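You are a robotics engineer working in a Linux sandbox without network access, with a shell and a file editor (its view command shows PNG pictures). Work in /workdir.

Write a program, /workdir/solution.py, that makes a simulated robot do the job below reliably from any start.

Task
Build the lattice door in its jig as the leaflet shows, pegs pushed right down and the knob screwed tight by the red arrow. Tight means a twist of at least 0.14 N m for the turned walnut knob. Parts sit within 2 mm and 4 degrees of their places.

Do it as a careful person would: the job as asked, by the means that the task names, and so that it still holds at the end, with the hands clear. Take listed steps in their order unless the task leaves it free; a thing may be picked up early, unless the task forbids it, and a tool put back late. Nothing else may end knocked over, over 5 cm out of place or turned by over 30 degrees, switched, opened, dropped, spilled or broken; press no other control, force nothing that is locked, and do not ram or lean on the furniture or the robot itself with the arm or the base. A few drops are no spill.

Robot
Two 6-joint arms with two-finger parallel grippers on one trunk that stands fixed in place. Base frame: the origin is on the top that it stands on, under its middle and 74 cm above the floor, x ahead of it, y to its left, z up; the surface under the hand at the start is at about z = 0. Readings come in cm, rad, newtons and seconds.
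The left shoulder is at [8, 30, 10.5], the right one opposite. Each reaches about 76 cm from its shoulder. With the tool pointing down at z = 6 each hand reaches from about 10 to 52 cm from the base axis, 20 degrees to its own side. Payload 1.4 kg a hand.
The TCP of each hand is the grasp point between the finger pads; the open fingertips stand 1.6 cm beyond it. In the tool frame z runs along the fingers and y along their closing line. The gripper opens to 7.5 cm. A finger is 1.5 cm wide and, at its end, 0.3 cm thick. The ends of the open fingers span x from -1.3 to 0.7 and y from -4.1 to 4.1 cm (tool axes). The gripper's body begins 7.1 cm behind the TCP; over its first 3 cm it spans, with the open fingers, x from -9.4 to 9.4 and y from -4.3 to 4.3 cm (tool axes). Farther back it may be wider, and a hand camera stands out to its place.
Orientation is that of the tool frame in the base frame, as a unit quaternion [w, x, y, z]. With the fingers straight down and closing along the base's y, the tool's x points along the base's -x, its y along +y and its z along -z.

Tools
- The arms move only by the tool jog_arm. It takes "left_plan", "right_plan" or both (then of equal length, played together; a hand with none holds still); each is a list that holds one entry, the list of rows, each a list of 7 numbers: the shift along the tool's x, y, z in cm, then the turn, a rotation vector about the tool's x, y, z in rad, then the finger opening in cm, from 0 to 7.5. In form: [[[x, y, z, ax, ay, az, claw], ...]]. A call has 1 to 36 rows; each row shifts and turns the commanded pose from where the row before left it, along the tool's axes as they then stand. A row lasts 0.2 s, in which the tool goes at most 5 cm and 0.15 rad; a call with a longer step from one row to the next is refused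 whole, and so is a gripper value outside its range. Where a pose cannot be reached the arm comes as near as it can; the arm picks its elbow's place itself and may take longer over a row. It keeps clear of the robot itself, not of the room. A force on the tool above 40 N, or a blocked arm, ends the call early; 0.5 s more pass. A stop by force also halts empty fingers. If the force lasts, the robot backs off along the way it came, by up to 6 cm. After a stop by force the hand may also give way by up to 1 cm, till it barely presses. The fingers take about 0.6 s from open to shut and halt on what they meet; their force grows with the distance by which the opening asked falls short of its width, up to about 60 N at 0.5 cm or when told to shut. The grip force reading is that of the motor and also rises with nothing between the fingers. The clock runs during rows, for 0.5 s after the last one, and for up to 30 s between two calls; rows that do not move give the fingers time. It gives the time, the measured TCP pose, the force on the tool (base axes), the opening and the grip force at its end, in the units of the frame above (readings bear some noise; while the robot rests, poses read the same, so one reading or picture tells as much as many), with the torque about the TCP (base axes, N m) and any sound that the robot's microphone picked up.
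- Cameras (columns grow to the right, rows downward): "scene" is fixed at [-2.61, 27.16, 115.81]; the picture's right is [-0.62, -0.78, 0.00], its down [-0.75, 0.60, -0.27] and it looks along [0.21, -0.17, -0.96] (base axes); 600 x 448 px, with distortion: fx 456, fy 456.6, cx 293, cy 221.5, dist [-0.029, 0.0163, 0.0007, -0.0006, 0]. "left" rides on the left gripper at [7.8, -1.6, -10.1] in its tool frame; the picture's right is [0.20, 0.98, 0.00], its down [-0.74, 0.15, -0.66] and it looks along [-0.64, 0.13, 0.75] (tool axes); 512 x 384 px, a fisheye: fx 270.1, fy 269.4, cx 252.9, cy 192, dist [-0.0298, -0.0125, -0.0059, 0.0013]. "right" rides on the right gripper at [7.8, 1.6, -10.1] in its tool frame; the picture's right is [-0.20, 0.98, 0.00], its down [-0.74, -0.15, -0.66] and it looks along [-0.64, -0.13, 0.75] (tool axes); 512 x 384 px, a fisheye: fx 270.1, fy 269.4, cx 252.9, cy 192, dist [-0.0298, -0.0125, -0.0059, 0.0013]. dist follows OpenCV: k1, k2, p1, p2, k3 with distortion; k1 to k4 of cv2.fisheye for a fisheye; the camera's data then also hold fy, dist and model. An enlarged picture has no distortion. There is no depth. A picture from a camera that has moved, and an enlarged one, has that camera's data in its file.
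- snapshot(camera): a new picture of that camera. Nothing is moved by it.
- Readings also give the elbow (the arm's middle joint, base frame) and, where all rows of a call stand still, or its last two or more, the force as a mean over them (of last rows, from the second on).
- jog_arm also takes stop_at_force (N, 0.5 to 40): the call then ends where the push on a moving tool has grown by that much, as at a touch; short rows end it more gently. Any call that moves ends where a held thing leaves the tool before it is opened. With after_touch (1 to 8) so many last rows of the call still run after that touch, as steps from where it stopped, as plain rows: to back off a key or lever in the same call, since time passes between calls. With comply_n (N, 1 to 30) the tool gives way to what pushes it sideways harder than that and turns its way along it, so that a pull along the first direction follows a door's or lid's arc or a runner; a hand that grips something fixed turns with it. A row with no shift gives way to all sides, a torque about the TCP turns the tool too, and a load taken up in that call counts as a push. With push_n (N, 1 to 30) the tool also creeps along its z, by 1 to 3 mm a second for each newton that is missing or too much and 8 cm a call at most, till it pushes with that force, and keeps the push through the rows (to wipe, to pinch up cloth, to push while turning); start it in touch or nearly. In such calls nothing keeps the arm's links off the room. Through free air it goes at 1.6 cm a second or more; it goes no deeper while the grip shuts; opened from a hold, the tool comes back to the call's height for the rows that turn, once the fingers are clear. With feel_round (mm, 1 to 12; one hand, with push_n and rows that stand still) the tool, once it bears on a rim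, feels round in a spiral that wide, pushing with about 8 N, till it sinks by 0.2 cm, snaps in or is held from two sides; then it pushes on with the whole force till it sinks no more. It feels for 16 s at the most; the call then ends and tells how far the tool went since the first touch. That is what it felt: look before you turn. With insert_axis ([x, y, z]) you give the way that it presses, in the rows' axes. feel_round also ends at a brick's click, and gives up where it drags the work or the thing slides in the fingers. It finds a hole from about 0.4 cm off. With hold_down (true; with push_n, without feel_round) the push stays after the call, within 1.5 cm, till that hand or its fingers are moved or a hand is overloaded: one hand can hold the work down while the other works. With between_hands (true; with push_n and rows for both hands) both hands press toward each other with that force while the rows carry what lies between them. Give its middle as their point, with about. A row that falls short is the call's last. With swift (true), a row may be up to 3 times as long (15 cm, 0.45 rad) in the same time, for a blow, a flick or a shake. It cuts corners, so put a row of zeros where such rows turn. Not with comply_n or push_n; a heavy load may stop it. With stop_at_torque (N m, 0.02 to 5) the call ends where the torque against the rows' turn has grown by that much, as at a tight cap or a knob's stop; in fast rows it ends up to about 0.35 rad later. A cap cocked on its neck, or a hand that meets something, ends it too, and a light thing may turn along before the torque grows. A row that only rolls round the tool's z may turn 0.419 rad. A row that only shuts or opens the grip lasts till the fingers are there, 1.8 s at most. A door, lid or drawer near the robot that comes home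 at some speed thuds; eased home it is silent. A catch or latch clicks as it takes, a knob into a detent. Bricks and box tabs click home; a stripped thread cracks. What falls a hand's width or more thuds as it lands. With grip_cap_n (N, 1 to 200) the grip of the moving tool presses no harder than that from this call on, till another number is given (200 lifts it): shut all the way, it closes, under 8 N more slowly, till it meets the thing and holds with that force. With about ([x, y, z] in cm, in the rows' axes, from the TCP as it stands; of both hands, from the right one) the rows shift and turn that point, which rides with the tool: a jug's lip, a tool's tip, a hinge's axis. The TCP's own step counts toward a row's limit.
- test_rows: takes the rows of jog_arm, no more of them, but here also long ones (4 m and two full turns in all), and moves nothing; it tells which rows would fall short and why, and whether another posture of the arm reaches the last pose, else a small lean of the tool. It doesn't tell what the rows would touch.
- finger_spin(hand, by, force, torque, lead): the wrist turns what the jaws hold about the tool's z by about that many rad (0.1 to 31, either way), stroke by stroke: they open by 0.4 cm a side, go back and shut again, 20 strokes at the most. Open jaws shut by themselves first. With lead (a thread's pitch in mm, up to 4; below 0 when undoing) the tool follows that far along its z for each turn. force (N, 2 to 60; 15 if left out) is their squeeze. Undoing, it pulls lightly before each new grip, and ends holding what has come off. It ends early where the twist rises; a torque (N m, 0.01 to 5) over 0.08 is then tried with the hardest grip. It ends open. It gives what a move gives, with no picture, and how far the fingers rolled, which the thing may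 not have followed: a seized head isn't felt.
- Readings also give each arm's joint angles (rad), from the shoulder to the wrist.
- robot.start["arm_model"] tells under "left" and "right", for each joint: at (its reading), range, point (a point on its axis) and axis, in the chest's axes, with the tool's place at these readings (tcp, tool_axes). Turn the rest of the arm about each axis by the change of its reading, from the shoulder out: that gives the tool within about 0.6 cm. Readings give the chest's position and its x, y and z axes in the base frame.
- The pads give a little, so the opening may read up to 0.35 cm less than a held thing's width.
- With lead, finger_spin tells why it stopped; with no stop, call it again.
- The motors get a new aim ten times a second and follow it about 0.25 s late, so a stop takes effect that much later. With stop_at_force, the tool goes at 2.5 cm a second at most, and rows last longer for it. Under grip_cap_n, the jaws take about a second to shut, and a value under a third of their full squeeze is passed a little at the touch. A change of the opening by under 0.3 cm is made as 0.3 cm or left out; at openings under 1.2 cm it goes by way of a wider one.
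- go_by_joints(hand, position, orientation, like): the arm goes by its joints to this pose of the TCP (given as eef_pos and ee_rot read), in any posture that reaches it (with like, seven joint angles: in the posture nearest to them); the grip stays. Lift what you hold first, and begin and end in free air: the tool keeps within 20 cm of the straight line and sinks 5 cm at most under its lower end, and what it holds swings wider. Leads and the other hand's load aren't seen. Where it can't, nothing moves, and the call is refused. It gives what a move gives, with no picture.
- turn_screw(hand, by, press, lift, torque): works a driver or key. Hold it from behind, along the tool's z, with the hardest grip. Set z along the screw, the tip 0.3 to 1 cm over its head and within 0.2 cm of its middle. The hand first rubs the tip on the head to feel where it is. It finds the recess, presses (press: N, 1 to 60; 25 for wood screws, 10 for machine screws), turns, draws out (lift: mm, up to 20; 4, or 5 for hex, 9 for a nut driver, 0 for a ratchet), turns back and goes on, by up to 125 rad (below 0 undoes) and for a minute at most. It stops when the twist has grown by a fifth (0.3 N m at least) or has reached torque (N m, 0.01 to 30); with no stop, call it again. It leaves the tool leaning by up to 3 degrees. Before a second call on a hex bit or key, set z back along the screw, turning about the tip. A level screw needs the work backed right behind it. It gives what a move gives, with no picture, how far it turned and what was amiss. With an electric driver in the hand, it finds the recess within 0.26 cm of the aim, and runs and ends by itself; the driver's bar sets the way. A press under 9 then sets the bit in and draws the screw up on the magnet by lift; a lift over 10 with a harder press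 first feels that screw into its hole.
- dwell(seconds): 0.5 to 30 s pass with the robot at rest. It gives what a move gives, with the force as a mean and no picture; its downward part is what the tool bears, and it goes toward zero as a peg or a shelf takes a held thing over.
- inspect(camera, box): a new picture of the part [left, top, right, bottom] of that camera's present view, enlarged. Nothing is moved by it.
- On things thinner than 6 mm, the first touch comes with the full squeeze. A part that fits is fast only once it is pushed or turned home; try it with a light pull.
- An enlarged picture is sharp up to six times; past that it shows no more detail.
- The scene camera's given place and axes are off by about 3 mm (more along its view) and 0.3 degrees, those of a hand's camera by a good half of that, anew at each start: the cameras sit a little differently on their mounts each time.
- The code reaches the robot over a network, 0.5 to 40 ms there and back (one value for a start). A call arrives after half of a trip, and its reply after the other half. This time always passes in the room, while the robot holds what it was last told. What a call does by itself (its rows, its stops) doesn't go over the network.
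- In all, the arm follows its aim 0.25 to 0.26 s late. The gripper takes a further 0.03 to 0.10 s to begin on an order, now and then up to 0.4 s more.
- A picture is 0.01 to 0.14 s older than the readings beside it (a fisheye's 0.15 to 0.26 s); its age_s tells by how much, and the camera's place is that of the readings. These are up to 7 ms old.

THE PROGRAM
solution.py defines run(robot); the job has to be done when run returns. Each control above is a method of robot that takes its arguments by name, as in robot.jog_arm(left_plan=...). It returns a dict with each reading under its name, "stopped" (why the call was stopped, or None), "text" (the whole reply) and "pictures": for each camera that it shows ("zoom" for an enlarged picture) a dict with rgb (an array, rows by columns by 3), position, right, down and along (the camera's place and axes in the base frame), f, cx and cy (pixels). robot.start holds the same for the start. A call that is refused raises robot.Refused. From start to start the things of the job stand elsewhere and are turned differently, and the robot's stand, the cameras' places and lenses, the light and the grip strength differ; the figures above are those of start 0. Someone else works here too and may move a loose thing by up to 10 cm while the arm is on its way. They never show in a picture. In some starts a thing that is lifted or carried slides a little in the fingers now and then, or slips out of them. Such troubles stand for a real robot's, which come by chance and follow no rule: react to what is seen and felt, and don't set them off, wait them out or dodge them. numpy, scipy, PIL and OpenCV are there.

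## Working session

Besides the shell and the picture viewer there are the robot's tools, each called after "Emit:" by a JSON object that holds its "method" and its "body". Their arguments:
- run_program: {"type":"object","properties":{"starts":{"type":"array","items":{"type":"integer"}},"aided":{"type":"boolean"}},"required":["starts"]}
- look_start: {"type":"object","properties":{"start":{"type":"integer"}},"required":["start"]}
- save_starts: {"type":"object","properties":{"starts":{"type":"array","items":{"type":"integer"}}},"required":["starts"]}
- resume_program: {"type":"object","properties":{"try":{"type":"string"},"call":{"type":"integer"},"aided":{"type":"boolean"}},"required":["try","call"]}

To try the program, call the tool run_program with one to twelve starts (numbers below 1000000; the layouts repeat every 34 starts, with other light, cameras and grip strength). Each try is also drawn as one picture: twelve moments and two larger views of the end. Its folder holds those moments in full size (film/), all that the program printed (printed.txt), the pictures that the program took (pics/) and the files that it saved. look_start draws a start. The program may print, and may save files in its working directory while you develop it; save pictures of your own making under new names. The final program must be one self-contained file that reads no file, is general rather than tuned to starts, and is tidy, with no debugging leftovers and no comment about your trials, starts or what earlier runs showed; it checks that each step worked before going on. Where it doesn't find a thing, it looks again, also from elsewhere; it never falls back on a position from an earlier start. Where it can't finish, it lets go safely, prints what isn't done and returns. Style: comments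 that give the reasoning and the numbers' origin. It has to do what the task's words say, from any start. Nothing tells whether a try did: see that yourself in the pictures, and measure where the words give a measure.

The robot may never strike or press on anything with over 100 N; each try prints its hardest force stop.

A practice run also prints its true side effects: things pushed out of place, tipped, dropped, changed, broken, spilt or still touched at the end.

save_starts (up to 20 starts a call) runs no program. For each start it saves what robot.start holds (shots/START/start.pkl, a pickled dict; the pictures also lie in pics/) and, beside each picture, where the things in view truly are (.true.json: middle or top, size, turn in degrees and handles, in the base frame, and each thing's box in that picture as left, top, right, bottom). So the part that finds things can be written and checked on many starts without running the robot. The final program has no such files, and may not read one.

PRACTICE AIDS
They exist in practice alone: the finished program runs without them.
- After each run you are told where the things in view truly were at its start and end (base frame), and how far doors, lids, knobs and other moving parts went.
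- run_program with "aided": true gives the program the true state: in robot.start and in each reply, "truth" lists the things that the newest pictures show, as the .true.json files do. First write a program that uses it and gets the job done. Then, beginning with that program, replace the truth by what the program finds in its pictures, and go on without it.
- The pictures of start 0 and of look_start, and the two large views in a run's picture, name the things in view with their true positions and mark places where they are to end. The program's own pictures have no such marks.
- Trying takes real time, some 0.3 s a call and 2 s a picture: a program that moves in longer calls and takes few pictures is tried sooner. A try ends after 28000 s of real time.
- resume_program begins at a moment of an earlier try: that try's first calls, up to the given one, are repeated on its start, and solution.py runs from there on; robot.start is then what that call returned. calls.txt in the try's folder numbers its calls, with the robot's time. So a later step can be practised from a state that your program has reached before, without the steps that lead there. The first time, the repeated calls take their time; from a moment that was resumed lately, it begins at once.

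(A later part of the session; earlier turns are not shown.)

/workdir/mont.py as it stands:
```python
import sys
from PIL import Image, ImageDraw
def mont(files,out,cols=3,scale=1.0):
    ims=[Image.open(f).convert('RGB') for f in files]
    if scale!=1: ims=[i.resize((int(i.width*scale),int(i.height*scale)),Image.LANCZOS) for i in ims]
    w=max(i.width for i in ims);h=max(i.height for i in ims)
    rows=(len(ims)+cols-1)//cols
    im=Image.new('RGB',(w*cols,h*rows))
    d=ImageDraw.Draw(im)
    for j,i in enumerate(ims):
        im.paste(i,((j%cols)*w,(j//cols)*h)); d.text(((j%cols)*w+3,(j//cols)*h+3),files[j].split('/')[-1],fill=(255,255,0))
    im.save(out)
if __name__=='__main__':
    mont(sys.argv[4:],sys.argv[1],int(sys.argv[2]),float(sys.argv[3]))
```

Emit:
{"method": "run_program", "body": {"starts": [2,13,8,22,1,5,3,29], "aided": true}}

```text
start 2: the program ran to its end; ended at 3 s after 34 calls; force stops 0; side effects: none; picture: runs/034_start2/film.png
truly, at the start (base frame, cm): studded cherry stile middle [26.9, 41.5, 1.2], turned -4.0 degrees; cherry door rail middle [30.6, 53.1, 0.8], turned 180.0 degrees; plain cherry stile middle [33.8, 48.1, 0.8], turned -1.0 degrees; cherry door rail middle [29.8, 69.8, 0.8], turned -137.0 degrees; long lattice bar middle [49.1, -21.8, 0.6], turned 75.0 degrees; long lattice bar middle [33.5, -0.5, 1.5], turned 0.0 degrees; short lattice bar middle [33.5, -3.5, 1.5], turned 0.0 degrees; short lattice bar middle [31.2, -10.3, 1.5], turned -169.0 degrees; short lattice bar middle [12.0, 13.3, 0.6], turned 178.0 degrees; pointed walnut brace middle [33.7, -16.6, 1.5], turned 52.0 degrees; walnut peg middle [23.0, -20.1, 2.3], turned 28.0 degrees; pointed walnut brace middle [32.8, -26.7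, 0.6], turned -173.0 degrees; walnut peg middle [35.8, -21.5, 2.3], turned -90.0 degrees; pointed walnut brace middle [55.4, -5.3, 0.6], turned -132.0 degrees; walnut peg middle [28.6, -29.6, 1.4], turned -136.0 degrees; pointed walnut brace middle [20.2, -5.4, 1.1], turned -1.0 degrees
truly, at the end (base frame, cm): studded cherry stile middle [26.9, 41.5, 1.2], turned -4.0 degrees; cherry door rail middle [30.6, 53.1, 0.8], turned 180.0 degrees; plain cherry stile middle [33.8, 48.1, 0.8], turned -1.0 degrees; cherry door rail middle [29.8, 69.8, 0.8], turned -137.0 degrees; long lattice bar middle [49.1, -21.8, 0.6], turned 75.0 degrees; long lattice bar middle [33.5, -0.5, 1.5], turned 0.0 degrees; short lattice bar middle [33.5, -3.5, 1.5], turned 0.0 degrees; short lattice bar middle [31.2, -10.3, 1.5], turned -169.0 degrees; short lattice bar middle [12.0, 13.3, 0.6], turned 178.0 degrees; pointed walnut brace middle [33.7, -16.6, 1.5], turned 52.0 degrees; walnut peg middle [23.0, -20.1, 2.3], turned 28.0 degrees; pointed walnut brace middle [32.8, -26.7, 0.6], turned -173.0 degrees; walnut peg middle [35.8, -21.5, 2.3], turned -90.0 degrees; pointed walnut brace middle [55.4, -5.3, 0.6], turned -132.0 degrees; walnut peg middle [28.6, -29.6, 1.4], turned -136.0 degrees; pointed walnut brace middle [20.2, -5.4, 1.1], turned -1.0 degrees
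Stopped, as there is no free way for the right arm. Not fitted: 1 x studded stile, 1 x plain stile, 2 x rail, 4 x peg, 2 x long bar, 3 x short bar, 4 x brace, 1 x knob
The arms are not parked, as there is no free way for the right arm.

start 13: the program ran to its end; ended at 3 s after 34 calls; force stops 0; side effects: none; picture: runs/034_start13/film.png
truly, at the start (base frame, cm): studded cherry stile middle [40.0, 40.6, 1.2], turned 7.0 degrees; cherry door rail middle [13.9, 63.1, 0.8], turned 85.0 degrees; plain cherry stile middle [37.4, 49.4, 0.8], turned -2.0 degrees; cherry door rail middle [41.5, 65.6, 0.8], turned -153.0 degrees; long lattice bar middle [15.6, 7.8, 0.6], turned 162.0 degrees; long lattice bar middle [17.8, 31.3, 0.6], turned 80.0 degrees; short lattice bar middle [12.1, -6.0, 0.6], turned -142.0 degrees; short lattice bar middle [33.5, -6.5, 1.5], turned 0.0 degrees; short lattice bar middle [33.5, -9.5, 1.5], turned 0.0 degrees; pointed walnut brace middle [43.5, -3.2, 1.5], turned -152.0 degrees; walnut peg middle [34.4, -24.7, 1.4], turned 148.0 degrees; pointed walnut brace middle [52.0, -7.7, 0.6], turned -168.0 degrees; walnut peg middle [38.0, -19.5, 2.3], turned 56.0 degrees; pointed walnut brace middle [40.6, -27.9, 0.6], turned -1.0 degrees; walnut peg middle [44.4, -21.2, 2.3], turned -124.0 degrees; pointed walnut brace middle [30.7, -32.5, 0.6], turned 31.0 degrees
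truly, at the end (base frame, cm): studded cherry stile middle [40.0, 40.6, 1.2], turned 7.0 degrees; cherry door rail middle [13.9, 63.1, 0.8], turned 85.0 degrees; plain cherry stile middle [37.4, 49.4, 0.8], turned -2.0 degrees; cherry door rail middle [41.5, 65.6, 0.8], turned -153.0 degrees; long lattice bar middle [15.6, 7.8, 0.6], turned 162.0 degrees; long lattice bar middle [17.8, 31.3, 0.6], turned 80.0 degrees; short lattice bar middle [12.1, -6.0, 0.6], turned -142.0 degrees; short lattice bar middle [33.5, -6.5, 1.5], turned 0.0 degrees; short lattice bar middle [33.5, -9.5, 1.5], turned 0.0 degrees; pointed walnut brace middle [43.5, -3.2, 1.5], turned -152.0 degrees; walnut peg middle [34.4, -24.7, 1.4], turned 148.0 degrees; pointed walnut brace middle [52.0, -7.7, 0.6], turned -168.0 degrees; walnut peg middle [38.0, -19.5, 2.3], turned 56.0 degrees; pointed walnut brace middle [40.6, -27.9, 0.6], turned -1.0 degrees; walnut peg middle [44.4, -21.2, 2.3], turned -124.0 degrees; pointed walnut brace middle [30.7, -32.5, 0.6], turned 31.0 degrees
Stopped, as there is no free way for the right arm. Not fitted: 1 x studded stile, 1 x plain stile, 2 x rail, 4 x peg, 2 x long bar, 3 x short bar, 4 x brace, 1 x knob
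The arms are not parked, as there is no free way for the right arm.

start 8: the program ran to its end; ended at 1801 s after 2847 calls; force stops 0; side effects: door rail1 is still touched; picture: runs/034_start8/film.png
truly, at the start (base frame, cm): studded cherry stile middle [24.4, 31.6, 1.2], turned 4.0 degrees; cherry door rail middle [26.9, 43.9, 0.8], turned -175.0 degrees; plain cherry stile middle [35.7, 38.1, 0.8], turned 1.0 degrees; cherry door rail middle [28.6, 59.6, 0.8], turned 180.0 degrees; long lattice bar middle [26.6, -3.5, 0.6], turned 1.0 degrees; long lattice bar middle [33.5, -10.5, 1.5], turned 0.0 degrees; short lattice bar middle [33.5, -13.5, 1.5], turned 0.0 degrees; short lattice bar middle [29.2, -21.7, 1.5], turned 180.0 degrees; short lattice bar middle [33.5, -19.5, 1.5], turned 0.0 degrees; pointed walnut brace middle [53.8, -28.0, 0.6], turned 40.0 degrees; walnut peg middle [27.0, -34.4, 0.4], turned -174.0 degrees; pointed walnut brace middle [37.8, -37.4, 0.2], turned 3.0 degrees; walnut peg middle [35.8, -31.5, 2.3], turned -90.0 degrees; pointed walnut brace middle [16.2, -10.8, 0.6], turned 165.0 degrees; walnut peg middle [38.8, -34.4, 0.4], turned 172.0 degrees; pointed walnut brace middle [56.3, -7.0, 0.6], turned -145.0 degrees
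truly, at the end (base frame, cm): studded cherry stile middle [25.4, 12.1, 2.4], turned -90.0 degrees; cherry door rail middle [36.0, 1.1, 3.9], turned 0.0 degrees; plain cherry stile middle [42.4, 12.0, 2.0], turned 89.0 degrees; cherry door rail middle [33.9, 23.1, 2.0], turned 180.0 degrees; long lattice bar middle [26.6, -3.5, 0.6], turned 1.0 degrees; long lattice bar middle [33.5, -10.5, 1.5], turned 0.0 degrees; short lattice bar middle [33.5, -13.5, 1.5], turned 0.0 degrees; short lattice bar middle [29.2, -21.7, 1.5], turned 180.0 degrees; short lattice bar middle [33.5, -19.5, 1.5], turned 0.0 degrees; pointed walnut brace middle [53.8, -28.0, 0.6], turned 40.0 degrees; pointed walnut brace middle [37.8, -37.4, 0.2], turned 3.0 degrees; pointed walnut brace middle [16.2, -10.8, 0.6], turned 165.0 degrees; pointed walnut brace middle [56.3, -7.0, 0.6], turned -145.0 degrees; walnut peg middle [41.3, -27.8, 2.3], turned 27.0 degrees; turned walnut knob middle [14.4, -34.3, 1.4], turned 19.0 degrees; lattice parts board middle [33.5, -19.5, 1.0], turned -90.0 degrees
Stopped, as the left hand cannot reach its goal. Not fitted: 1 x rail, 4 x peg, 2 x long bar, 3 x short bar, 4 x brace, 1 x knob
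The arms are not parked, as the left hand cannot reach its goal.

start 22: the program ran to its end; ended at 59 s after 50 calls; force stops 0; side effects: none; picture: runs/034_start22/film.png
truly, at the start (base frame, cm): studded cherry stile middle [30.6, 42.6, 1.2], turned 3.0 degrees; cherry door rail middle [17.9, 67.7, 0.8], turned -20.0 degrees; plain cherry stile middle [22.8, 49.2, 0.8], turned -2.0 degrees; cherry door rail middle [44.6, 60.0, 0.8], turned -14.0 degrees; long lattice bar middle [41.9, 5.3, 0.3], turned 2.0 degrees; long lattice bar middle [33.5, -0.5, 1.5], turned 0.0 degrees; short lattice bar middle [33.5, -3.5, 1.5], turned 0.0 degrees; short lattice bar middle [62.7, -19.1, 0.6], turned -59.0 degrees; short lattice bar middle [52.1, -18.1, 0.6], turned 93.0 degrees; pointed walnut brace middle [29.3, -29.1, 0.6], turned -32.0 degrees; walnut peg middle [20.4, -19.4, 0.4], turned 90.0 degrees; pointed walnut brace middle [40.2, -30.5, 0.6], turned -160.0 degrees; walnut peg middle [44.0, -25.2, 1.4], turned -114.0 degrees; pointed walnut brace middle [57.5, -4.4, 0.6], turned -156.0 degrees; walnut peg middle [38.1, -13.9, 2.3], turned -160.0 degrees; walnut peg middle [41.9, -18.7, 1.3], turned -167.0 degrees
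truly, at the end (base frame, cm): studded cherry stile middle [30.6, 42.6, 1.2], turned 3.0 degrees; cherry door rail middle [17.9, 67.7, 0.8], turned -20.0 degrees; plain cherry stile middle [22.8, 49.2, 0.8], turned -2.0 degrees; cherry door rail middle [44.6, 60.0, 0.8], turned -14.0 degrees; long lattice bar middle [41.9, 5.3, 0.3], turned 2.0 degrees; long lattice bar middle [33.5, -0.5, 1.5], turned 0.0 degrees; short lattice bar middle [33.5, -3.5, 1.5], turned 0.0 degrees; short lattice bar middle [62.7, -19.1, 0.6], turned -59.0 degrees; short lattice bar middle [52.1, -18.1, 0.6], turned 93.0 degrees; pointed walnut brace middle [29.3, -29.1, 0.6], turned -32.0 degrees; walnut peg middle [20.4, -19.4, 0.4], turned 90.0 degrees; pointed walnut brace middle [40.2, -30.5, 0.6], turned -160.0 degrees; walnut peg middle [44.0, -25.2, 1.4], turned -114.0 degrees; pointed walnut brace middle [57.5, -4.4, 0.6], turned -156.0 degrees; walnut peg middle [38.1, -13.9, 2.3], turned -160.0 degrees; pointed walnut brace middle [14.3, -1.1, 0.6], turned -4.0 degrees
Stopped, as the right camera does not find the jig. Not fitted: 1 x studded stile, 1 x plain stile, 2 x rail, 4 x peg, 2 x long bar, 3 x short bar, 4 x brace, 1 x knob

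start 1: the program ran to its end; ended at 2087 s after 3128 calls; force stops 0; side effects: none; picture: runs/034_start1/film.png
truly, at the start (base frame, cm): studded cherry stile middle [33.9, 31.1, 1.2], turned -1.0 degrees; cherry door rail middle [35.8, 44.0, 0.8], turned 176.0 degrees; plain cherry stile middle [34.1, 36.9, 0.8], turned -7.0 degrees; cherry door rail middle [22.6, 57.8, 0.8], turned 65.0 degrees; long lattice bar middle [58.0, -19.5, 0.6], turned -112.0 degrees; long lattice bar middle [14.1, -3.2, 0.6], turned -62.0 degrees; short lattice bar middle [30.2, -39.7, 1.1], turned -82.0 degrees; short lattice bar middle [33.5, -16.5, 1.5], turned 0.0 degrees; short lattice bar middle [44.2, -15.2, 1.5], turned 84.0 degrees; pointed walnut brace middle [29.3, -13.6, 1.5], turned -180.0 degrees; walnut peg middle [33.1, -26.9, 2.3], turned -8.0 degrees; pointed walnut brace middle [28.3, -27.3, 1.5], turned 0.0 degrees; walnut peg middle [35.8, -31.5, 2.3], turned -90.0 degrees; pointed walnut brace middle [35.0, -21.3, 1.5], turned 178.0 degrees; walnut peg middle [50.9, -36.1, 1.4], turned -74.0 degrees; pointed walnut brace middle [18.8, -41.4, 0.6], turned 144.0 degrees
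truly, at the end (base frame, cm): studded cherry stile middle [25.4, 12.1, 2.4], turned -90.0 degrees; cherry door rail middle [34.0, 23.1, 2.0], turned 180.0 degrees; plain cherry stile middle [42.6, 11.9, 2.0], turned 90.0 degrees; cherry door rail middle [34.0, 0.9, 2.0], turned 0.0 degrees; long lattice bar middle [36.5, 11.9, 2.2], turned 90.0 degrees; long lattice bar middle [31.5, 12.0, 2.2], turned -90.0 degrees; short lattice bar middle [34.0, 12.0, 2.2], turned 180.0 degrees; short lattice bar middle [34.0, 7.0, 2.2], turned 0.0 degrees; short lattice bar middle [34.0, 17.0, 2.2], turned 180.0 degrees; pointed walnut brace middle [29.1, 19.5, 2.2], turned 45.0 degrees; walnut peg middle [25.4, 1.0, 2.6], turned 56.0 degrees; pointed walnut brace middle [29.1, 4.5, 2.2], turned 135.0 degrees; walnut peg middle [25.4, 23.1, 2.6], turned 34.0 degrees; pointed walnut brace middle [39.1, 4.5, 2.2], turned 45.0 degrees; walnut peg middle [42.6, 23.0, 2.6], turned 145.0 degrees; pointed walnut brace middle [39.0, 19.5, 2.2], turned -45.0 degrees
The door is built.

start 5: the program ran to its end; ended at 1839 s after 2936 calls; force stops 0; side effects: none; picture: runs/034_start5/film.png
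truly, at the start (base frame, cm): studded cherry stile middle [35.3, 43.3, 1.2], turned 0.0 degrees; cherry door rail middle [35.9, 53.4, 0.8], turned 2.0 degrees; plain cherry stile middle [34.5, 47.5, 0.8], turned 0.0 degrees; cherry door rail middle [19.0, 62.4, 0.8], turned -6.0 degrees; long lattice bar middle [16.8, 26.3, 0.6], turned 88.0 degrees; long lattice bar middle [33.5, -0.5, 1.5], turned 0.0 degrees; short lattice bar middle [47.6, -26.0, 0.6], turned 4.0 degrees; short lattice bar middle [33.5, -6.5, 1.5], turned 0.0 degrees; short lattice bar middle [48.7, 5.2, 0.6], turned -97.0 degrees; pointed walnut brace middle [32.7, 6.2, 0.6], turned 178.0 degrees; walnut peg middle [32.5, -21.5, 2.3], turned -90.0 degrees; pointed walnut brace middle [47.2, -20.3, 0.2], turned -125.0 degrees; walnut peg middle [35.0, -16.1, 2.3], turned 127.0 degrees; pointed walnut brace middle [13.8, -13.0, 0.6], turned 131.0 degrees; walnut peg middle [34.0, -29.7, 1.4], turned -47.0 degrees; pointed walnut brace middle [24.4, -31.6, 0.6], turned 13.0 degrees
truly, at the end (base frame, cm): studded cherry stile middle [25.4, 22.0, 2.4], turned -90.0 degrees; cherry door rail middle [34.0, 10.9, 2.0], turned 0.0 degrees; plain cherry stile middle [42.6, 21.9, 2.0], turned 90.0 degrees; cherry door rail middle [34.1, 33.1, 2.0], turned 180.0 degrees; long lattice bar middle [31.6, 22.0, 2.2], turned 90.0 degrees; long lattice bar middle [36.6, 22.0, 2.2], turned -90.0 degrees; short lattice bar middle [34.0, 17.0, 2.2], turned 180.0 degrees; short lattice bar middle [34.1, 22.0, 2.2], turned 0.0 degrees; short lattice bar middle [34.1, 27.0, 2.2], turned 0.0 degrees; pointed walnut brace middle [39.1, 29.5, 2.2], turned 135.0 degrees; pointed walnut brace middle [39.1,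 14.5, 2.2], turned 44.0 degrees; walnut peg middle [42.6, 10.9, 2.6], turned -56.0 degrees; pointed walnut brace middle [28.9, 14.6, 2.2], turned 135.0 degrees; walnut peg middle [25.4, 11.0, 2.6], turned 101.0 degrees; pointed walnut brace middle [29.1, 29.5, 2.2], turned -136.0 degrees; walnut peg middle [42.6, 33.0, 2.6], turned 124.0 degrees
Stopped, as there is no free way for the right arm. Not fitted: 1 x knob

start 3: the program ran to its end; ended at 1876 s after 2464 calls; force stops 0; side effects: none; picture: runs/034_start3/film.png
truly, at the start (base frame, cm): studded cherry stile middle [32.0, 32.6, 1.2], turned 173.0 degrees; cherry door rail middle [20.0, 40.0, 0.8], turned -9.0 degrees; plain cherry stile middle [22.5, 58.7, 0.8], turned 15.0 degrees; cherry door rail middle [26.0, 47.8, 0.8], turned 13.0 degrees; long lattice bar middle [19.0, -4.2, 0.6], turned 2.0 degrees; long lattice bar middle [33.5, -10.5, 1.5], turned 0.0 degrees; short lattice bar middle [46.5, -35.5, 0.3], turned -85.0 degrees; short lattice bar middle [33.5, -16.5, 1.5], turned 0.0 degrees; short lattice bar middle [60.1, -15.3, 0.6], turned -5.0 degrees; pointed walnut brace middle [56.5, -21.7, 0.6], turned 54.0 degrees; walnut peg middle [29.2, -30.5, 1.3], turned 86.0 degrees; pointed walnut brace middle [12.6, -16.6, 0.6], turned -39.0 degrees; walnut peg middle [33.6, -29.3, 2.3], turned 105.0 degrees; pointed walnut brace middle [11.9, 9.7, 0.6], turned 20.0 degrees; walnut peg middle [39.1, -31.5, 2.3], turned -90.0 degrees; pointed walnut brace middle [33.1, -8.0, 1.5], turned -167.0 degrees
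truly, at the end (base frame, cm): studded cherry stile middle [25.4, 12.0, 2.4], turned -90.0 degrees; cherry door rail middle [20.0, 40.0, 0.8], turned -9.0 degrees; plain cherry stile middle [34.4, 32.6, 0.8], turned 3.0 degrees; cherry door rail middle [26.0, 47.8, 0.8], turned 13.0 degrees; long lattice bar middle [19.0, -4.2, 0.6], turned 2.0 degrees; long lattice bar middle [33.5, -10.5, 1.5], turned 0.0 degrees; short lattice bar middle [46.5, -35.5, 0.3], turned -85.0 degrees; short lattice bar middle [33.5, -16.5, 1.5], turned 0.0 degrees; short lattice bar middle [60.1, -15.3, 0.6], turned -5.0 degrees; pointed walnut brace middle [56.5, -21.7, 0.6], turned 54.0 degrees; walnut peg middle [29.2, -30.5, 1.3], turned 86.0 degrees; pointed walnut brace middle [12.6, -16.6, 0.6], turned -39.0 degrees; walnut peg middle [33.6, -29.3, 2.3], turned 105.0 degrees; walnut peg middle [39.1, -31.5, 2.3], turned -90.0 degrees; pointed walnut brace middle [33.1, -8.0, 1.5], turned -167.0 degrees; walnut peg middle [35.2, -40.1, 1.4], turned 60.0 degrees
Stopped, as the plain stile does not go in. Not fitted: 1 x plain stile, 2 x rail, 4 x peg, 2 x long bar, 3 x short bar, 4 x brace, 1 x knob

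start 29: the program ran to its end; ended at 1050 s after 1169 calls; force stops 0; side effects: none; picture: runs/034_start29/film.png
truly, at the start (base frame, cm): studded cherry stile middle [27.2, 36.0, 1.2], turned -3.0 degrees; cherry door rail middle [28.3, 49.1, 0.8], turned -176.0 degrees; plain cherry stile middle [28.9, 42.8, 0.8], turned -6.0 degrees; cherry door rail middle [25.9, 64.7, 0.8], turned -12.0 degrees; long lattice bar middle [5.2, -10.5, 0.6], turned -156.0 degrees; long lattice bar middle [28.5, -5.5, 1.5], turned 0.0 degrees; short lattice bar middle [28.5, -8.5, 1.5], turned 0.0 degrees; short lattice bar middle [44.0, -35.2, 0.6], turned -153.0 degrees; short lattice bar middle [56.0, -17.5, 0.6], turned -178.0 degrees; pointed walnut brace middle [42.4, -4.1, 0.6], turned -101.0 degrees; walnut peg middle [30.7, -30.1, 1.4], turned 28.0 degrees; pointed walnut brace middle [28.4, -17.1, 1.5], turned 128.0 degrees; walnut peg middle [30.8, -26.5, 2.3], turned -90.0 degrees; pointed walnut brace middle [22.4, 1.1, 0.6], turned -168.0 degrees; walnut peg middle [34.1, -26.5, 2.3], turned -90.0 degrees; pointed walnut brace middle [41.2, -14.7, 0.7], turned -127.0 degrees
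truly, at the end (base frame, cm): studded cherry stile middle [20.5, 17.0, 2.4], turned -89.0 degrees; cherry door rail middle [28.3, 49.1, 0.8], turned -176.0 degrees; plain cherry stile middle [37.3, 17.0, 2.0], turned 90.0 degrees; cherry door rail middle [25.9, 64.7, 0.8], turned -12.0 degrees; long lattice bar middle [5.2, -10.5, 0.6], turned -156.0 degrees; long lattice bar middle [28.5, -5.5, 1.5], turned 0.0 degrees; short lattice bar middle [28.5, -8.5, 1.5], turned 0.0 degrees; short lattice bar middle [44.0, -35.2, 0.6], turned -153.0 degrees; pointed walnut brace middle [42.4, -4.1, 0.6], turned -101.0 degrees; walnut peg middle [30.7, -30.1, 1.4], turned 28.0 degrees; pointed walnut brace middle [28.4, -17.1, 1.5], turned 128.0 degrees; walnut peg middle [30.8, -26.5, 2.3], turned -90.0 degrees; pointed walnut brace middle [22.4, 1.1, 0.6], turned -168.0 degrees; walnut peg middle [34.1, -26.5, 2.3], turned -90.0 degrees; pointed walnut brace middle [41.2, -14.7, 0.7], turned -127.0 degrees; walnut peg middle [47.7, -25.7, 1.4], turned 90.0 degrees
Stopped, as no plain stile was to be had. Not fitted: 1 x plain stile, 2 x rail, 4 x peg, 2 x long bar, 3 x short bar, 4 x brace, 1 x knob
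```

```bash
cd /workdir; for s in 2 22; do echo == $s; head -12 runs/034_start$s/log.txt | cut -c1-230; done; for s in 1 5 8 3 29; do echo == $s; grep "CARRY\|SHORT\|SYNC\|TROUBLE\|STOP\|OBJECT\|attempt [1-9]\|RRT" runs/034_start$s/log.txt | sed 's/  */ /g;s/\[ /[/g;s/ \]/]/g;s/attempt \([0-9]\).*/A\1/;s/CARRY \([a-z ]*\) cost \([0-9.]*\).*/\1 \2/;s/OBJECTION \([0-9]*\).*(row [0-9]*:\(.\{0,32\}\).*/OBJ\1\2/' | cut -c1-110 | tr '\n' ';' | cut -c1-2600; echo; done
```

```text
== 2
   0   OBJECTION 2 7.51 is not a number from 0 to 7.5
   0   OBJECTION 3 7.51 is not a number from 0 to 7.5
   0   OBJECTION 3 7.51 is not a number from 0 to 7.5
   0   OBJECTION 4 7.51 is not a number from 0 to 7.5
   0   OBJECTION 4 7.51 is not a number from 0 to 7.5
   0   OBJECTION 3 7.51 is not a number from 0 to 7.5
   0   OBJECTION 3 7.51 is not a number from 0 to 7.5
   0   OBJECTION 4 7.51 is not a number from 0 to 7.5
   0   OBJECTION 6 7.51 is not a number from 0 to 7.5
   0   RRT right 1 1 1
   0   OBJECTION 3 7.51 is not a number from 0 to 7.5
   0   RRT right 5 1 1
== 22
   0 spot 0.80 0.55 [32.882 22.037 -1.232  0.338  3.127 -0.757]
   3 spot 0.83 0.68 [33.364 21.551 -0.726 -0.346  3.044 -0.782]
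   3 left mount 0.31 [ 0.153  0.079  0.103 -0.068  0.072  0.05 ]
   7 cal left 0.65 301 [-0.264  0.173 -0.048 -0.737 -0.058 -0.305]
   9 cal left 0.66 363 [-0.342  0.125 -0.167 -0.286  0.074  0.098]
  10 cal left 0.42 576 [ 0.071 -0.053  0.209 -0.375 -0.369 -0.194]
  13 cal left 0.44 608 [ 0.084  0.308 -0.023 -0.127 -0.142  0.192]
  13   OBJECTION 2 left hand would fall short: row 23, 25, 27, 28, 30, 31, 32, 33, 34, 35, 36 (row 23: the arm would meet the robot's body; short by 0.3 cm and 0.052 rad
  13   OBJECTION 3 left hand would fall short: row 20, 22, 23, 25, 27, 28, 29, 30, 31, 32, 33, 34, 35, 36 (row 20: the arm would meet the robot's body; short by 0.3 cm a
  13   OBJECTION 3 left hand would fall short: row 20, 21, 22, 23, 24, 25, 26, 27, 28, 29, 30, 31, 32, 33, 34, 35, 36 (row 20: the arm would meet the robot's body; short
  14   OBJECTION 4 left hand would fall short: row 19, 20, 21, 22, 23, 24, 25, 26, 27, 28, 29, 30, 31, 32, 33, 34, 35, 36 (row 19: the arm would meet the robot's body; s
  14   OBJECTION 4 left hand would fall short: row 19, 20, 21, 22, 23, 24, 25, 26, 27, 28, 29, 30, 31, 32, 33, 34, 35, 36 (row 19: the arm would meet the robot's body; s
== 1
 233 studded stile left 0.1; 266 plain stile left 0.1; 299 rail left 0.1; 333 rail left 0.1; 367 peg right 0.2; 425 peg right 1.5; 439 peg left 0.0; 472 peg right 0.9; 506 peg right 1.5; 519 peg left 0.0; 610 long bar left 0.1; 652 long bar right 2.0; 732 long bar left 0.1; 781 short bar right 1.8; 856 short bar left 0.3; 895 short bar right 1.3; 946 short bar right 1.8; 981 short bar left 0.3;1028 brace right 0.8;1064 brace left 0.9;1099 brace right 1.9;1128 brace left 0.3;1162 brace right 1.9;1176 brace left 0.3;1210 knob right 2.0;1224 knob left 0.0;1405 SYNC left False [0.224 -0.648 -0.239 -0.087 -0.363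 -0.071];

== 5
 195 studded stile left 1.1; 228 plain stile left 0.1; 259 rail left 0.1; 290 rail left 0.1; 330 peg right 0.9; 362 peg right 1.5; 376 peg left 0.0; 417 peg right 1.5; 429 peg left 0.0; 452 A1; 465 A2; 494 peg right 1.5; 506 peg left 0.0; 553 long bar left 0.1; 587 long bar left 0.7; 624 short bar left 0.7; 666 short bar right 1.8; 734 short bar left 0.3; 776 short bar left 1.9; 839 brace left 0.9; 876 brace right 1.9; 914 brace left 0.3; 946 SYNC left False [-0.034 -0.33 -0.02 -0.444 0.876 -0.526]; 953 brace left 2.7; 957 TROUBLE the fingers met something beside the brace; 982 brace right 3.1;1021 brace left 0.4;1054 brace left 3.0;1058 TROUBLE the fingers met something beside the brace;1072 brace left 3.5;1075 TROUBLE the fingers met something beside the brace;1090 brace left 3.8;1093 TROUBLE the fingers met something beside the brace;1114 brace left 3.9;1117 TROUBLE the fingers met something beside the brace;1133 brace left 4.6;1150 brace left 1.6;1189 knob right 1.5;1190 OBJ2 the arm would meet the robot's ;1190 TROUBLE there is no free way for the right arm;1191 knob right 1.9;1191 OBJ2 the arm would meet the robot's ;1191 TROUBLE there is no free way for the right arm;1192 knob right 2.4;1192 OBJ2 the arm would meet the robot's ;1192 TROUBLE there is no free way for the right arm;1193 knob right 2.6;1193 OBJ2 the arm would meet the robot's ;1193 TROUBLE there is no free way for the right arm;1194 knob right 3.1;1194 OBJ2 the arm would meet the robot's ;1194 TROUBLE there is no free way for the right arm;1195 knob right 3.2;1195 OBJ2 the arm would meet the robot's ;1195 TROUBLE there is no free way for the right arm;1196 knob right 3.8;1196 OBJ2 the arm would meet the robot's ;1196 TROUBLE there is no free way for the right arm;1196 knob right 3.9;1197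 OBJ2 the arm would meet the robot's ;1197 TROUBLE there is no free way for the right arm;1197 knob right 4.2;1197 OBJ2 the arm would meet the robot's ;1197 TROUBLE there is no free way for the right arm;

== 8
 176 studded stile left 0.1; 209 plain stile left 0.1; 248 rail left 1.7; 260 rail left 0.1; 295 A1; 322 A2; 347 A3; 371 A4; 397 A5; 422 TROUBLE the rail does not go in; 430 rail left 0.3; 463 A1; 485 A2; 506 A3; 528 A4; 550 A5; 572 TROUBLE the rail does not go in; 579 rail left 0.9; 610 A1; 632 A2; 653 A3; 674 A4; 695 A5; 715 TROUBLE the rail does not go in; 722 rail left 0.1; 751 A1; 769 rail left 0.2; 801 A1; 823 A2; 844 A3; 866 A4; 887 A5; 909 TROUBLE the rail does not go in; 914 SYNC left False [-0.264 0.086 0.809 -0.028 0.523 -0.695]; 957 rail left 0.4; 997 A1;1019 A2;1040 A3;1060 A4;1080 A5;1099 TROUBLE the rail does not go in;1126 rail left 0.6;1157 A1;1179 A2;1201 A3;1223 A4;1244 A5;1265 TROUBLE the rail does not go in;1279 rail left 0.8;1311 A1;1334 A2;1358 A3;1379 A4;1402 A5;1429 TROUBLE the rail does not go in;1430 TROUBLE the left hand cannot reach its goal;1431 TROUBLE the left hand cannot reach its goal;1432 TROUBLE the left hand cannot reach its goal;1433 TROUBLE the left hand cannot reach its goal;1434 TROUBLE the left hand cannot reach its goal;

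== 3
 190 studded stile left 1.0; 226 plain stile left 0.1; 260 A1; 282 A2; 304 A3; 328 A4; 350 A5; 365 SHORT left [-0.442 0.574 1.426 1.37 -0.212 -1.974] : row 9 (row 9: the arm would meet the other arm; shor; 368 SHORT left [-0.442 0.574 1.426 1.369 -0.212 -1.971] : row 1 (row 1: the arm would meet the other arm; sho; 371 SHORT left [-0.442 0.574 1.426 1.369 -0.212 -1.971] : row 1 (row 1: the arm would meet the other arm; sho; 371 TROUBLE the plain stile does not go in; 376 SYNC left True [0.373 0.551 -0.014 -2.234 2.72 2.378]; 380 plain stile left 0.4; 413 A1; 436 A2; 457 A3; 479 A4; 499 A5; 516 SHORT left [-0.438 0.596 1.401 1.304 -0.336 -1.978] : row 7 (row 7: the arm would meet the other arm; sho; 519 SHORT left [-0.437 0.596 1.402 1.303 -0.336 -1.978] : row 1 (row 1: the arm would meet the other arm; sho; 519 TROUBLE the plain stile does not go in; 522 SYNC left True [0.087 -0.324 0.767 -0.306 -1.052 -0.865]; 526 plain stile left 0.9; 556 A1; 575 A2; 596 A3; 608 SHORT left [-0.447 0.565 1.434 1.234 -0.169 -1.978] : row 8 (row 8: the arm would meet the other arm; sho; 611 SHORT left [-0.447 0.565 1.434 1.234 -0.169 -1.978] : row 1 (row 1: the arm would meet the other arm; sho; 614 SHORT left [-0.447 0.565 1.434 1.234 -0.169 -1.978] : row 1 (row 1: the arm would meet the other arm; sho; 614 A4; 614 SHORT left [-0.447 0.565 1.435 1.233 -0.169 -1.978] : row 1 (row 1: the arm would meet the other arm; sho; 623 SHORT left [-0.455 0.576 1.406 1.252 -0.209 -1.986] : row 3 (row 3: the arm would meet the other arm; sho; 626 SHORT left [-0.455 0.576 1.406 1.252 -0.209 -1.986] : row 1 (row 1: the arm would meet the other arm; sho; 629 SHORT left [-0.455 0.576 1.406 1.252 -0.209 -1.986] : row 1 (row 1: the arm would meet the other arm; sho; 632 SHORT left [-0.455 0.576 1.406 1.252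 -0.209 -1.986] : row 1 (row 1: the arm would meet the other arm; sho; 632 A5; 636 SHORT left [-0.465 0.589 1.328 1.331 -0.209 -2.011] : row 1 (row 1: the arm would meet the other arm; sho; 638 SHORT left [-0.465 0.59 1.327 1.331 -0.209 -2.011] : row 2 (row 2: the arm would meet the other arm; shor; 638 SHORT left [-0.465 0.59 1.327 1.331 -0.209 -2.011] : row 1 (row 1: the arm would meet the other arm; shor; 639 SHORT left [-0.465 0.59 1.327 1.331 -0.209 -2.011] : row 1 (row 1: the arm would meet the other arm; shor; 639 SHORT left [-0.465 0.59 1.327 1.331 -0.209 -2.011] : row 1 (row 1: the arm would meet the other arm; shor; 639 SHORT left [-0.465 0.59 1.327 1.331 -0.209 -2.011] : row 1 (row 1: the arm would meet the other arm; shor; 642 SHORT left [-0.465 0.59 1.327 1.331 -0.209 -2.011] 

== 29
 58 SYNC left False [0.617 -0.332 0.062 -0.16 0.007 0.405]; 207 studded stile left 0.1; 244 plain stile left 0.1; 289 TROUBLE the plain stile is not home; 324 TROUBLE no plain stile was to be had; 357 TROUBLE no plain stile was to be had; 392 TROUBLE no plain stile was to be had; 400 SYNC right False [-0.423 0.558 0.137 -0.168 -0.187 0.267]; 429 TROUBLE no plain stile was to be had; 462 TROUBLE no plain stile was to be had; 496 TROUBLE no plain stile was to be had; 527 TROUBLE no plain stile was to be had; 557 TROUBLE no plain stile was to be had;
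```

```bash
cd /workdir; awk '/CARRY knob/{f=1} f' runs/034_start1/log.txt | grep -v "sight\|hold\|align\|side" | sed 's/  */ /g;s/\[ /[/g;s/ \]/]/g;s/ sd .*//' | cut -c1-210 | head -80
```

```text
1210 CARRY knob right cost 2.0 +x [15.341 -29.991 1.267] [15.496 1.13 1.25] spare 2.0 
1214 grasp miss [0.017 0.029 0.034 -0.005 0.22 0.111] sag [0.219 -0.172 0.126] 0.0
1215 width 2.62 2.8 57.0
1219 set down [0.056 0.373 0.246 0.954 -0.111 0.227]
1224 CARRY knob left cost 0.0 +z [15.552 1.503 1.25] None spare 2.0 
1228 grasp miss [-0.037 0.029 0.058 0.034 0.271 -0.329] sag [-0.17 -0.269 -0.251] 0.0
1228 width 2.62 2.8 57.3
1232 watched True
1240 above [-0.8 -0. 10.5] far [-0. 10.5] roll -0.1
1241 [0.7 -0.3 6.3] far [-0.3 6.3] roll -0.1
1243 sweep 2.0 -2.0
1247 [3.7 2.2 5.9] far [2.2 5.9] roll 0.3
1248 push [1.4 -0.1 5.9] far [-0.1 5.9] roll -0.3
1250 [-0.1 1.3 6.3] far [1.3 6.3] roll 0.1
1251 push [1.5 -0.2 5.7] far [-0.2 5.7] roll -0.0
1252 [3.4 3.2 6.2] far [3.2 6.2] roll 0.7
1253 push [1.5 -0.1 5.8] far [-0.1 5.8] roll 0.2
1254 [3.3 -1. 5.7] far [-1. 5.7] roll -0.2
1255 push [1.8 -0.3 5.8] far [-0.3 5.8] roll 0.1
1256 [2.8 3.1 6.2] far [3.1 6.2] roll 0.3
1257 push [1.6 -0.1 5.7] far [-0.1 5.7] roll 0.0
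1260 knob 0.06 80 [-0.033 -0.008 0.401] arm [-0.109 -0.021 0.002]
1261 WRENCH shut F [-0.3, -0.2, -0.5] T [0.0, -0.03, -0.02] lag [-0.53 0.299 0.204 -0.065 0.001 -0.133] w 2.69 f 8.9 ["left joints allow a turn about the tool's z of: [4.189, -0.175]"]
1267 WRENCH end F [-0.5, -1.1, 1.9] T [-0.05, 0.05, 0.03] lag [-0.105 0.137 0.92 -0.001 -0.082 0.017] w 2.69 f 9.2 ["left joints allow a turn about the tool's z of: [0.175, -4.189]"]
1270 knob 0.06 80 [-0.014 0.013 0.708] arm [-0.083 -0.006 0.009]
1271 WRENCH shut F [-1.5, 0.2, -0.8] T [-0.01, -0.01, -0.02] lag [-0.898 0.59 0.018 -0.107 -0.023 -0.162] w 2.72 f 6.4 ["left joints allow a turn about the tool's z of: [4.189, -0.175]"]
1276 WRENCH end F [0.3, -1.6, 0.6] T [-0.07, 0.0, 0.03] lag [-0.46 0.338 0.981 -0.062 -0.156 -0.065] w 2.69 f 6.2 ["left joints allow a turn about the tool's z of: [0.175, -4.189]"]
1279 knob 0.06 82 [-0.02 0.013 0.597] arm [-0.119 -0.018 0.038]
1281 WRENCH shut F [-1.2, 1.1, 0.2] T [-0.04, 0.02, -0.01] lag [-0.483 -0.089 0.6 -0.143 -0.005 -0.154] w 2.69 f 9.9 ["left joints allow a turn about the tool's z of: [4.189, -0.175]"]
1287 WRENCH end F [-1.8, -1.9, 1.4] T [-0.08, 0.01, 0.06] lag [-0.811 0.001 1.495 -0.065 -0.159 -0.093] w 2.69 f 10.0 ["left joints allow a turn about the tool's z of: [0.175, -4.189]"]
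1290 knob 0.04 80 [-0.015 -0.002 0.488] arm [-0.082 0.007 0.054]
1291 WRENCH shut F [-0.3, -0.2, 0.0] T [0.04, 0.02, 0.03] lag [-1.153 -0.117 1.349 -0.232 -0.019 -0.209] w 2.69 f 6.0 ["left joints allow a turn about the tool's z of: [4.189, -0.175]"]
1297 WRENCH end F [-0.9, -0.1, 0.0] T [0.01, 0.01, 0.04] lag [-0.918 0.883 0.724 -0.022 -0.119 -0.156] w 2.69 f 5.6 ["left joints allow a turn about the tool's z of: [0.175, -4.189]"]
1300 knob 0.05 80 [-0.035 -0.001 0.528] arm [-0.083 0.018 0.042]
1301 WRENCH shut F [0.3, 0.0, -0.6] T [-0.03, -0.03, -0.02] lag [-1.065 0.038 1.066 -0.161 -0.031 -0.218] w 2.69 f 10.1 ["left joints allow a turn about the tool's z of: [4.189, -0.175]"]
1306 WRENCH end F [-0.5, -1.6, 3.0] T [0.07, 0.08, 0.02] lag [-0.823 1.236 0.614 0.037 -0.092 -0.167] w 2.69 f 10.4 ["left joints allow a turn about the tool's z of: [0.175, -4.189]"]
1309 knob 0.04 80 [-0.008 -0.009 0.306] arm [-0.073 -0.025 0.048]
1311 WRENCH shut F [-1.8, 0.9, 0.5] T [0.05, 0.03, 0.01] lag [-1.337 0.359 0.699 -0.224 -0.036 -0.22] w 2.72 f 6.7 ["left joints allow a turn about the tool's z of: [4.189, -0.175]"]
1317 WRENCH end F [1.0, -2.2, 1.2] T [0.05, -0.02, 0.02] lag [-0.911 0.89 0.718 -0.079 -0.065 -0.129] w 2.69 f 6.7 ["left joints allow a turn about the tool's z of: [0.175, -4.189]"]
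1320 knob 0.03 81 [-0.01 -0.002 0.549] arm [-0.042 -0.017 0.027]
1321 WRENCH shut F [-1.7, 0.4, 0.3] T [0.02, -0.02, 0.05] lag [-1.261 0.474 0.628 -0.15 -0.041 -0.259] w 2.72 f 5.4 ["left joints allow a turn about the tool's z of: [4.189, -0.175]"]
1328 WRENCH end F [1.1, -0.8, 0.3] T [0.03, 0.0, 0.05] lag [-0.824 1.121 0.552 -0.031 -0.116 -0.123] w 2.72 f 5.6 ["left joints allow a turn about the tool's z of: [0.175, -4.189]"]
1331 knob 0.04 80 [0.011 -0.009 0.377] arm [-0.076 0.019 -0.001]
1333 WRENCH shut F [3.0, -0.8, -0.3] T [-0.01, 0.01, -0.01] lag [-1.464 0.473 0.651 -0.219 -0.053 -0.238] w 2.69 f 10.0 ["left joints allow a turn about the tool's z of: [4.189, -0.175]"]
1339 WRENCH end F [-0.6, -0.7, 1.7] T [-0.11, -0.01, 0.02] lag [-0.862 0.818 1.088 -0.123 -0.077 -0.11] w 2.69 f 9.4 ["left joints allow a turn about the tool's z of: [0.175, -4.189]"]
1343 knob 0.05 81 [0.016 -0.008 0.624] arm [0.026 0.042 0.016]
1343 WRENCH shut F [0.3, 0.3, 0.3] T [0.02, 0.0, 0.01] lag [-1.342 0.813 0.41 -0.165 -0.014 -0.227] w 2.72 f 6.7 ["left joints allow a turn about the tool's z of: [4.189, -0.175]"]
1350 WRENCH end F [-0.5, 0.0, -1.2] T [0.0, -0.02, 0.1] lag [-1.162 1.156 0.637 -0.095 -0.141 -0.157] w 2.69 f 5.8 ["left joints allow a turn about the tool's z of: [0.175, -4.189]"]
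1353 knob 0.06 80 [0.017 -0. 0.528] arm [-0.071 0.041 0.037]
1355 WRENCH shut F [-1.1, 1.1, -0.2] T [0.02, -0.01, 0.05] lag [-1.45 0.556 0.788 -0.274 -0.01 -0.252] w 2.69 f 10.0 ["left joints allow a turn about the tool's z of: [4.189, -0.175]"]
1361 WRENCH end F [1.0, -1.0, 0.3] T [-0.08, -0.06, 0.06] lag [-1.095 0.837 0.839 -0.08 0.025 -0.14] w 2.75 f 6.2 ["left joints allow a turn about the tool's z of: [0.175, -4.189]"]
1364 knob 0.05 80 [0.018 -0.003 0.551] arm [-0.018 0.003 0.016]
1365 WRENCH shut F [-0.6, 0.2, 0.3] T [-0.03, -0.03, 0.01] lag [-1.455 0.449 0.819 -0.19 0.011 -0.229] w 2.72 f 10.1 ["left joints allow a turn about the tool's z of: [4.189, -0.175]"]
1371 WRENCH end F [0.8, -1.1, -0.1] T [-0.02, 0.01, 0.08] lag [-1.286 1.178 0.644 -0.051 0.014 -0.163] w 2.69 f 9.4 ["left joints allow a turn about the tool's z of: [0.175, -4.189]"]
1373 knob 0.05 80 [0.009 -0.003 0.511] arm [-0.041 -0.047 0.045]
1375 WRENCH shut F [0.1, -0.7, -0.6] T [0.05, 0.03, 0.0] lag [-1.681 1.109 0.202 -0.203 -0.043 -0.26] w 2.69 f 11.5 ["left joints allow a turn about the tool's z of: [4.189, -0.175]"]
1381 WRENCH end F [1.3, -0.7, -0.1] T [-0.04, 0.0, 0.04] lag [-1.116 1.07 0.576 -0.1 0.038 -0.094] w 2.75 f 5.9 ["left joints allow a turn about the tool's z of: [0.175, -4.189]"]
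1384 knob 0.05 80 [0.014 -0.001 0.514] arm [-0.05 -0.008 0.038]
1385 WRENCH shut F [-0.8, 0.4, 0.7] T [0.05, -0.03, -0.05] lag [-1.748 0.62 0.949 -0.267 -0.047 -0.31] w 2.72 f 8.8 ["left joints allow a turn about the tool's z of: [4.189, -0.175]"]
1390 WRENCH end F [-0.2, 1.2, 0.2] T [-0.05, 0.01, 0.07] lag [-1.051 1.155 0.797 -0.092 -0.042 -0.078] w 2.72 f 8.8 ["left joints allow a turn about the tool's z of: [0.175, -4.189]"]
1394 knob 0.04 80 [0.005 -0.005 0.504] arm [-0.033 -0.007 0.028]
1394 WRENCH shut F [0.2, 0.5, -0.5] T [-0.04, -0.03, -0.01] lag [-1.367 0.757 1.039 -0.255 -0.006 -0.251] w 2.72 f 6.2 ["left joints allow a turn about the tool's z of: [4.189, -0.175]"]
1400 WRENCH end F [1.1, -1.0, -0.3] T [0.0, -0.03, 0.08] lag [-1.199 1.369 0.776 -0.075 0.124 -0.082] w 2.72 f 6.3 ["left joints allow a turn about the tool's z of: [0.175, -4.189]"]
1400 CHECKPOINT 3101 seated
1405 SYNC left False [0.224 -0.648 -0.239 -0.087 -0.363 -0.071]
1407 refit rail 0.54 341 [-0.127 -0.223 -0.273] [0.052 0.025]
1408 refit brace 0.83 92 [0.113 0.213 -0.43] [0.24 0.042]
1408 review 0.52 195 1 [[-2.0, 0.1, 0.3], [-2.0, -0.2, 0.4]]
1414 refit brace 0.82 91 [0.367 0.16 -0.509] [0.241 0.041]
1414 review 0.68 205 1 [[-1.5, -0.4, -0.1], [-1.5, -0.4, 0.1]]
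1414 refit knob 0.79 116 [-2.701 0.687 0.] [0.036 0.042]
```

```bash
cd /workdir; ls runs/034_start1/*knob* | head -3; ls runs/034_start1/*review* | tail -2; python3 mont.py tmp/m.png 3 1 $(ls runs/034_start1/*knob.jpg | sed -n '1p;4p;14p') $(ls runs/034_start1/*review* | tail -2) $(ls runs/034_start1/*hold* | tail -14 | head -1)
```

```text
runs/034_start1/d0317_knob.jpg
runs/034_start1/d0318_knob.jpg
runs/034_start1/d0319_knob.jpg
runs/034_start1/d0331_review.jpg
runs/034_start1/d0332_review.jpg
```

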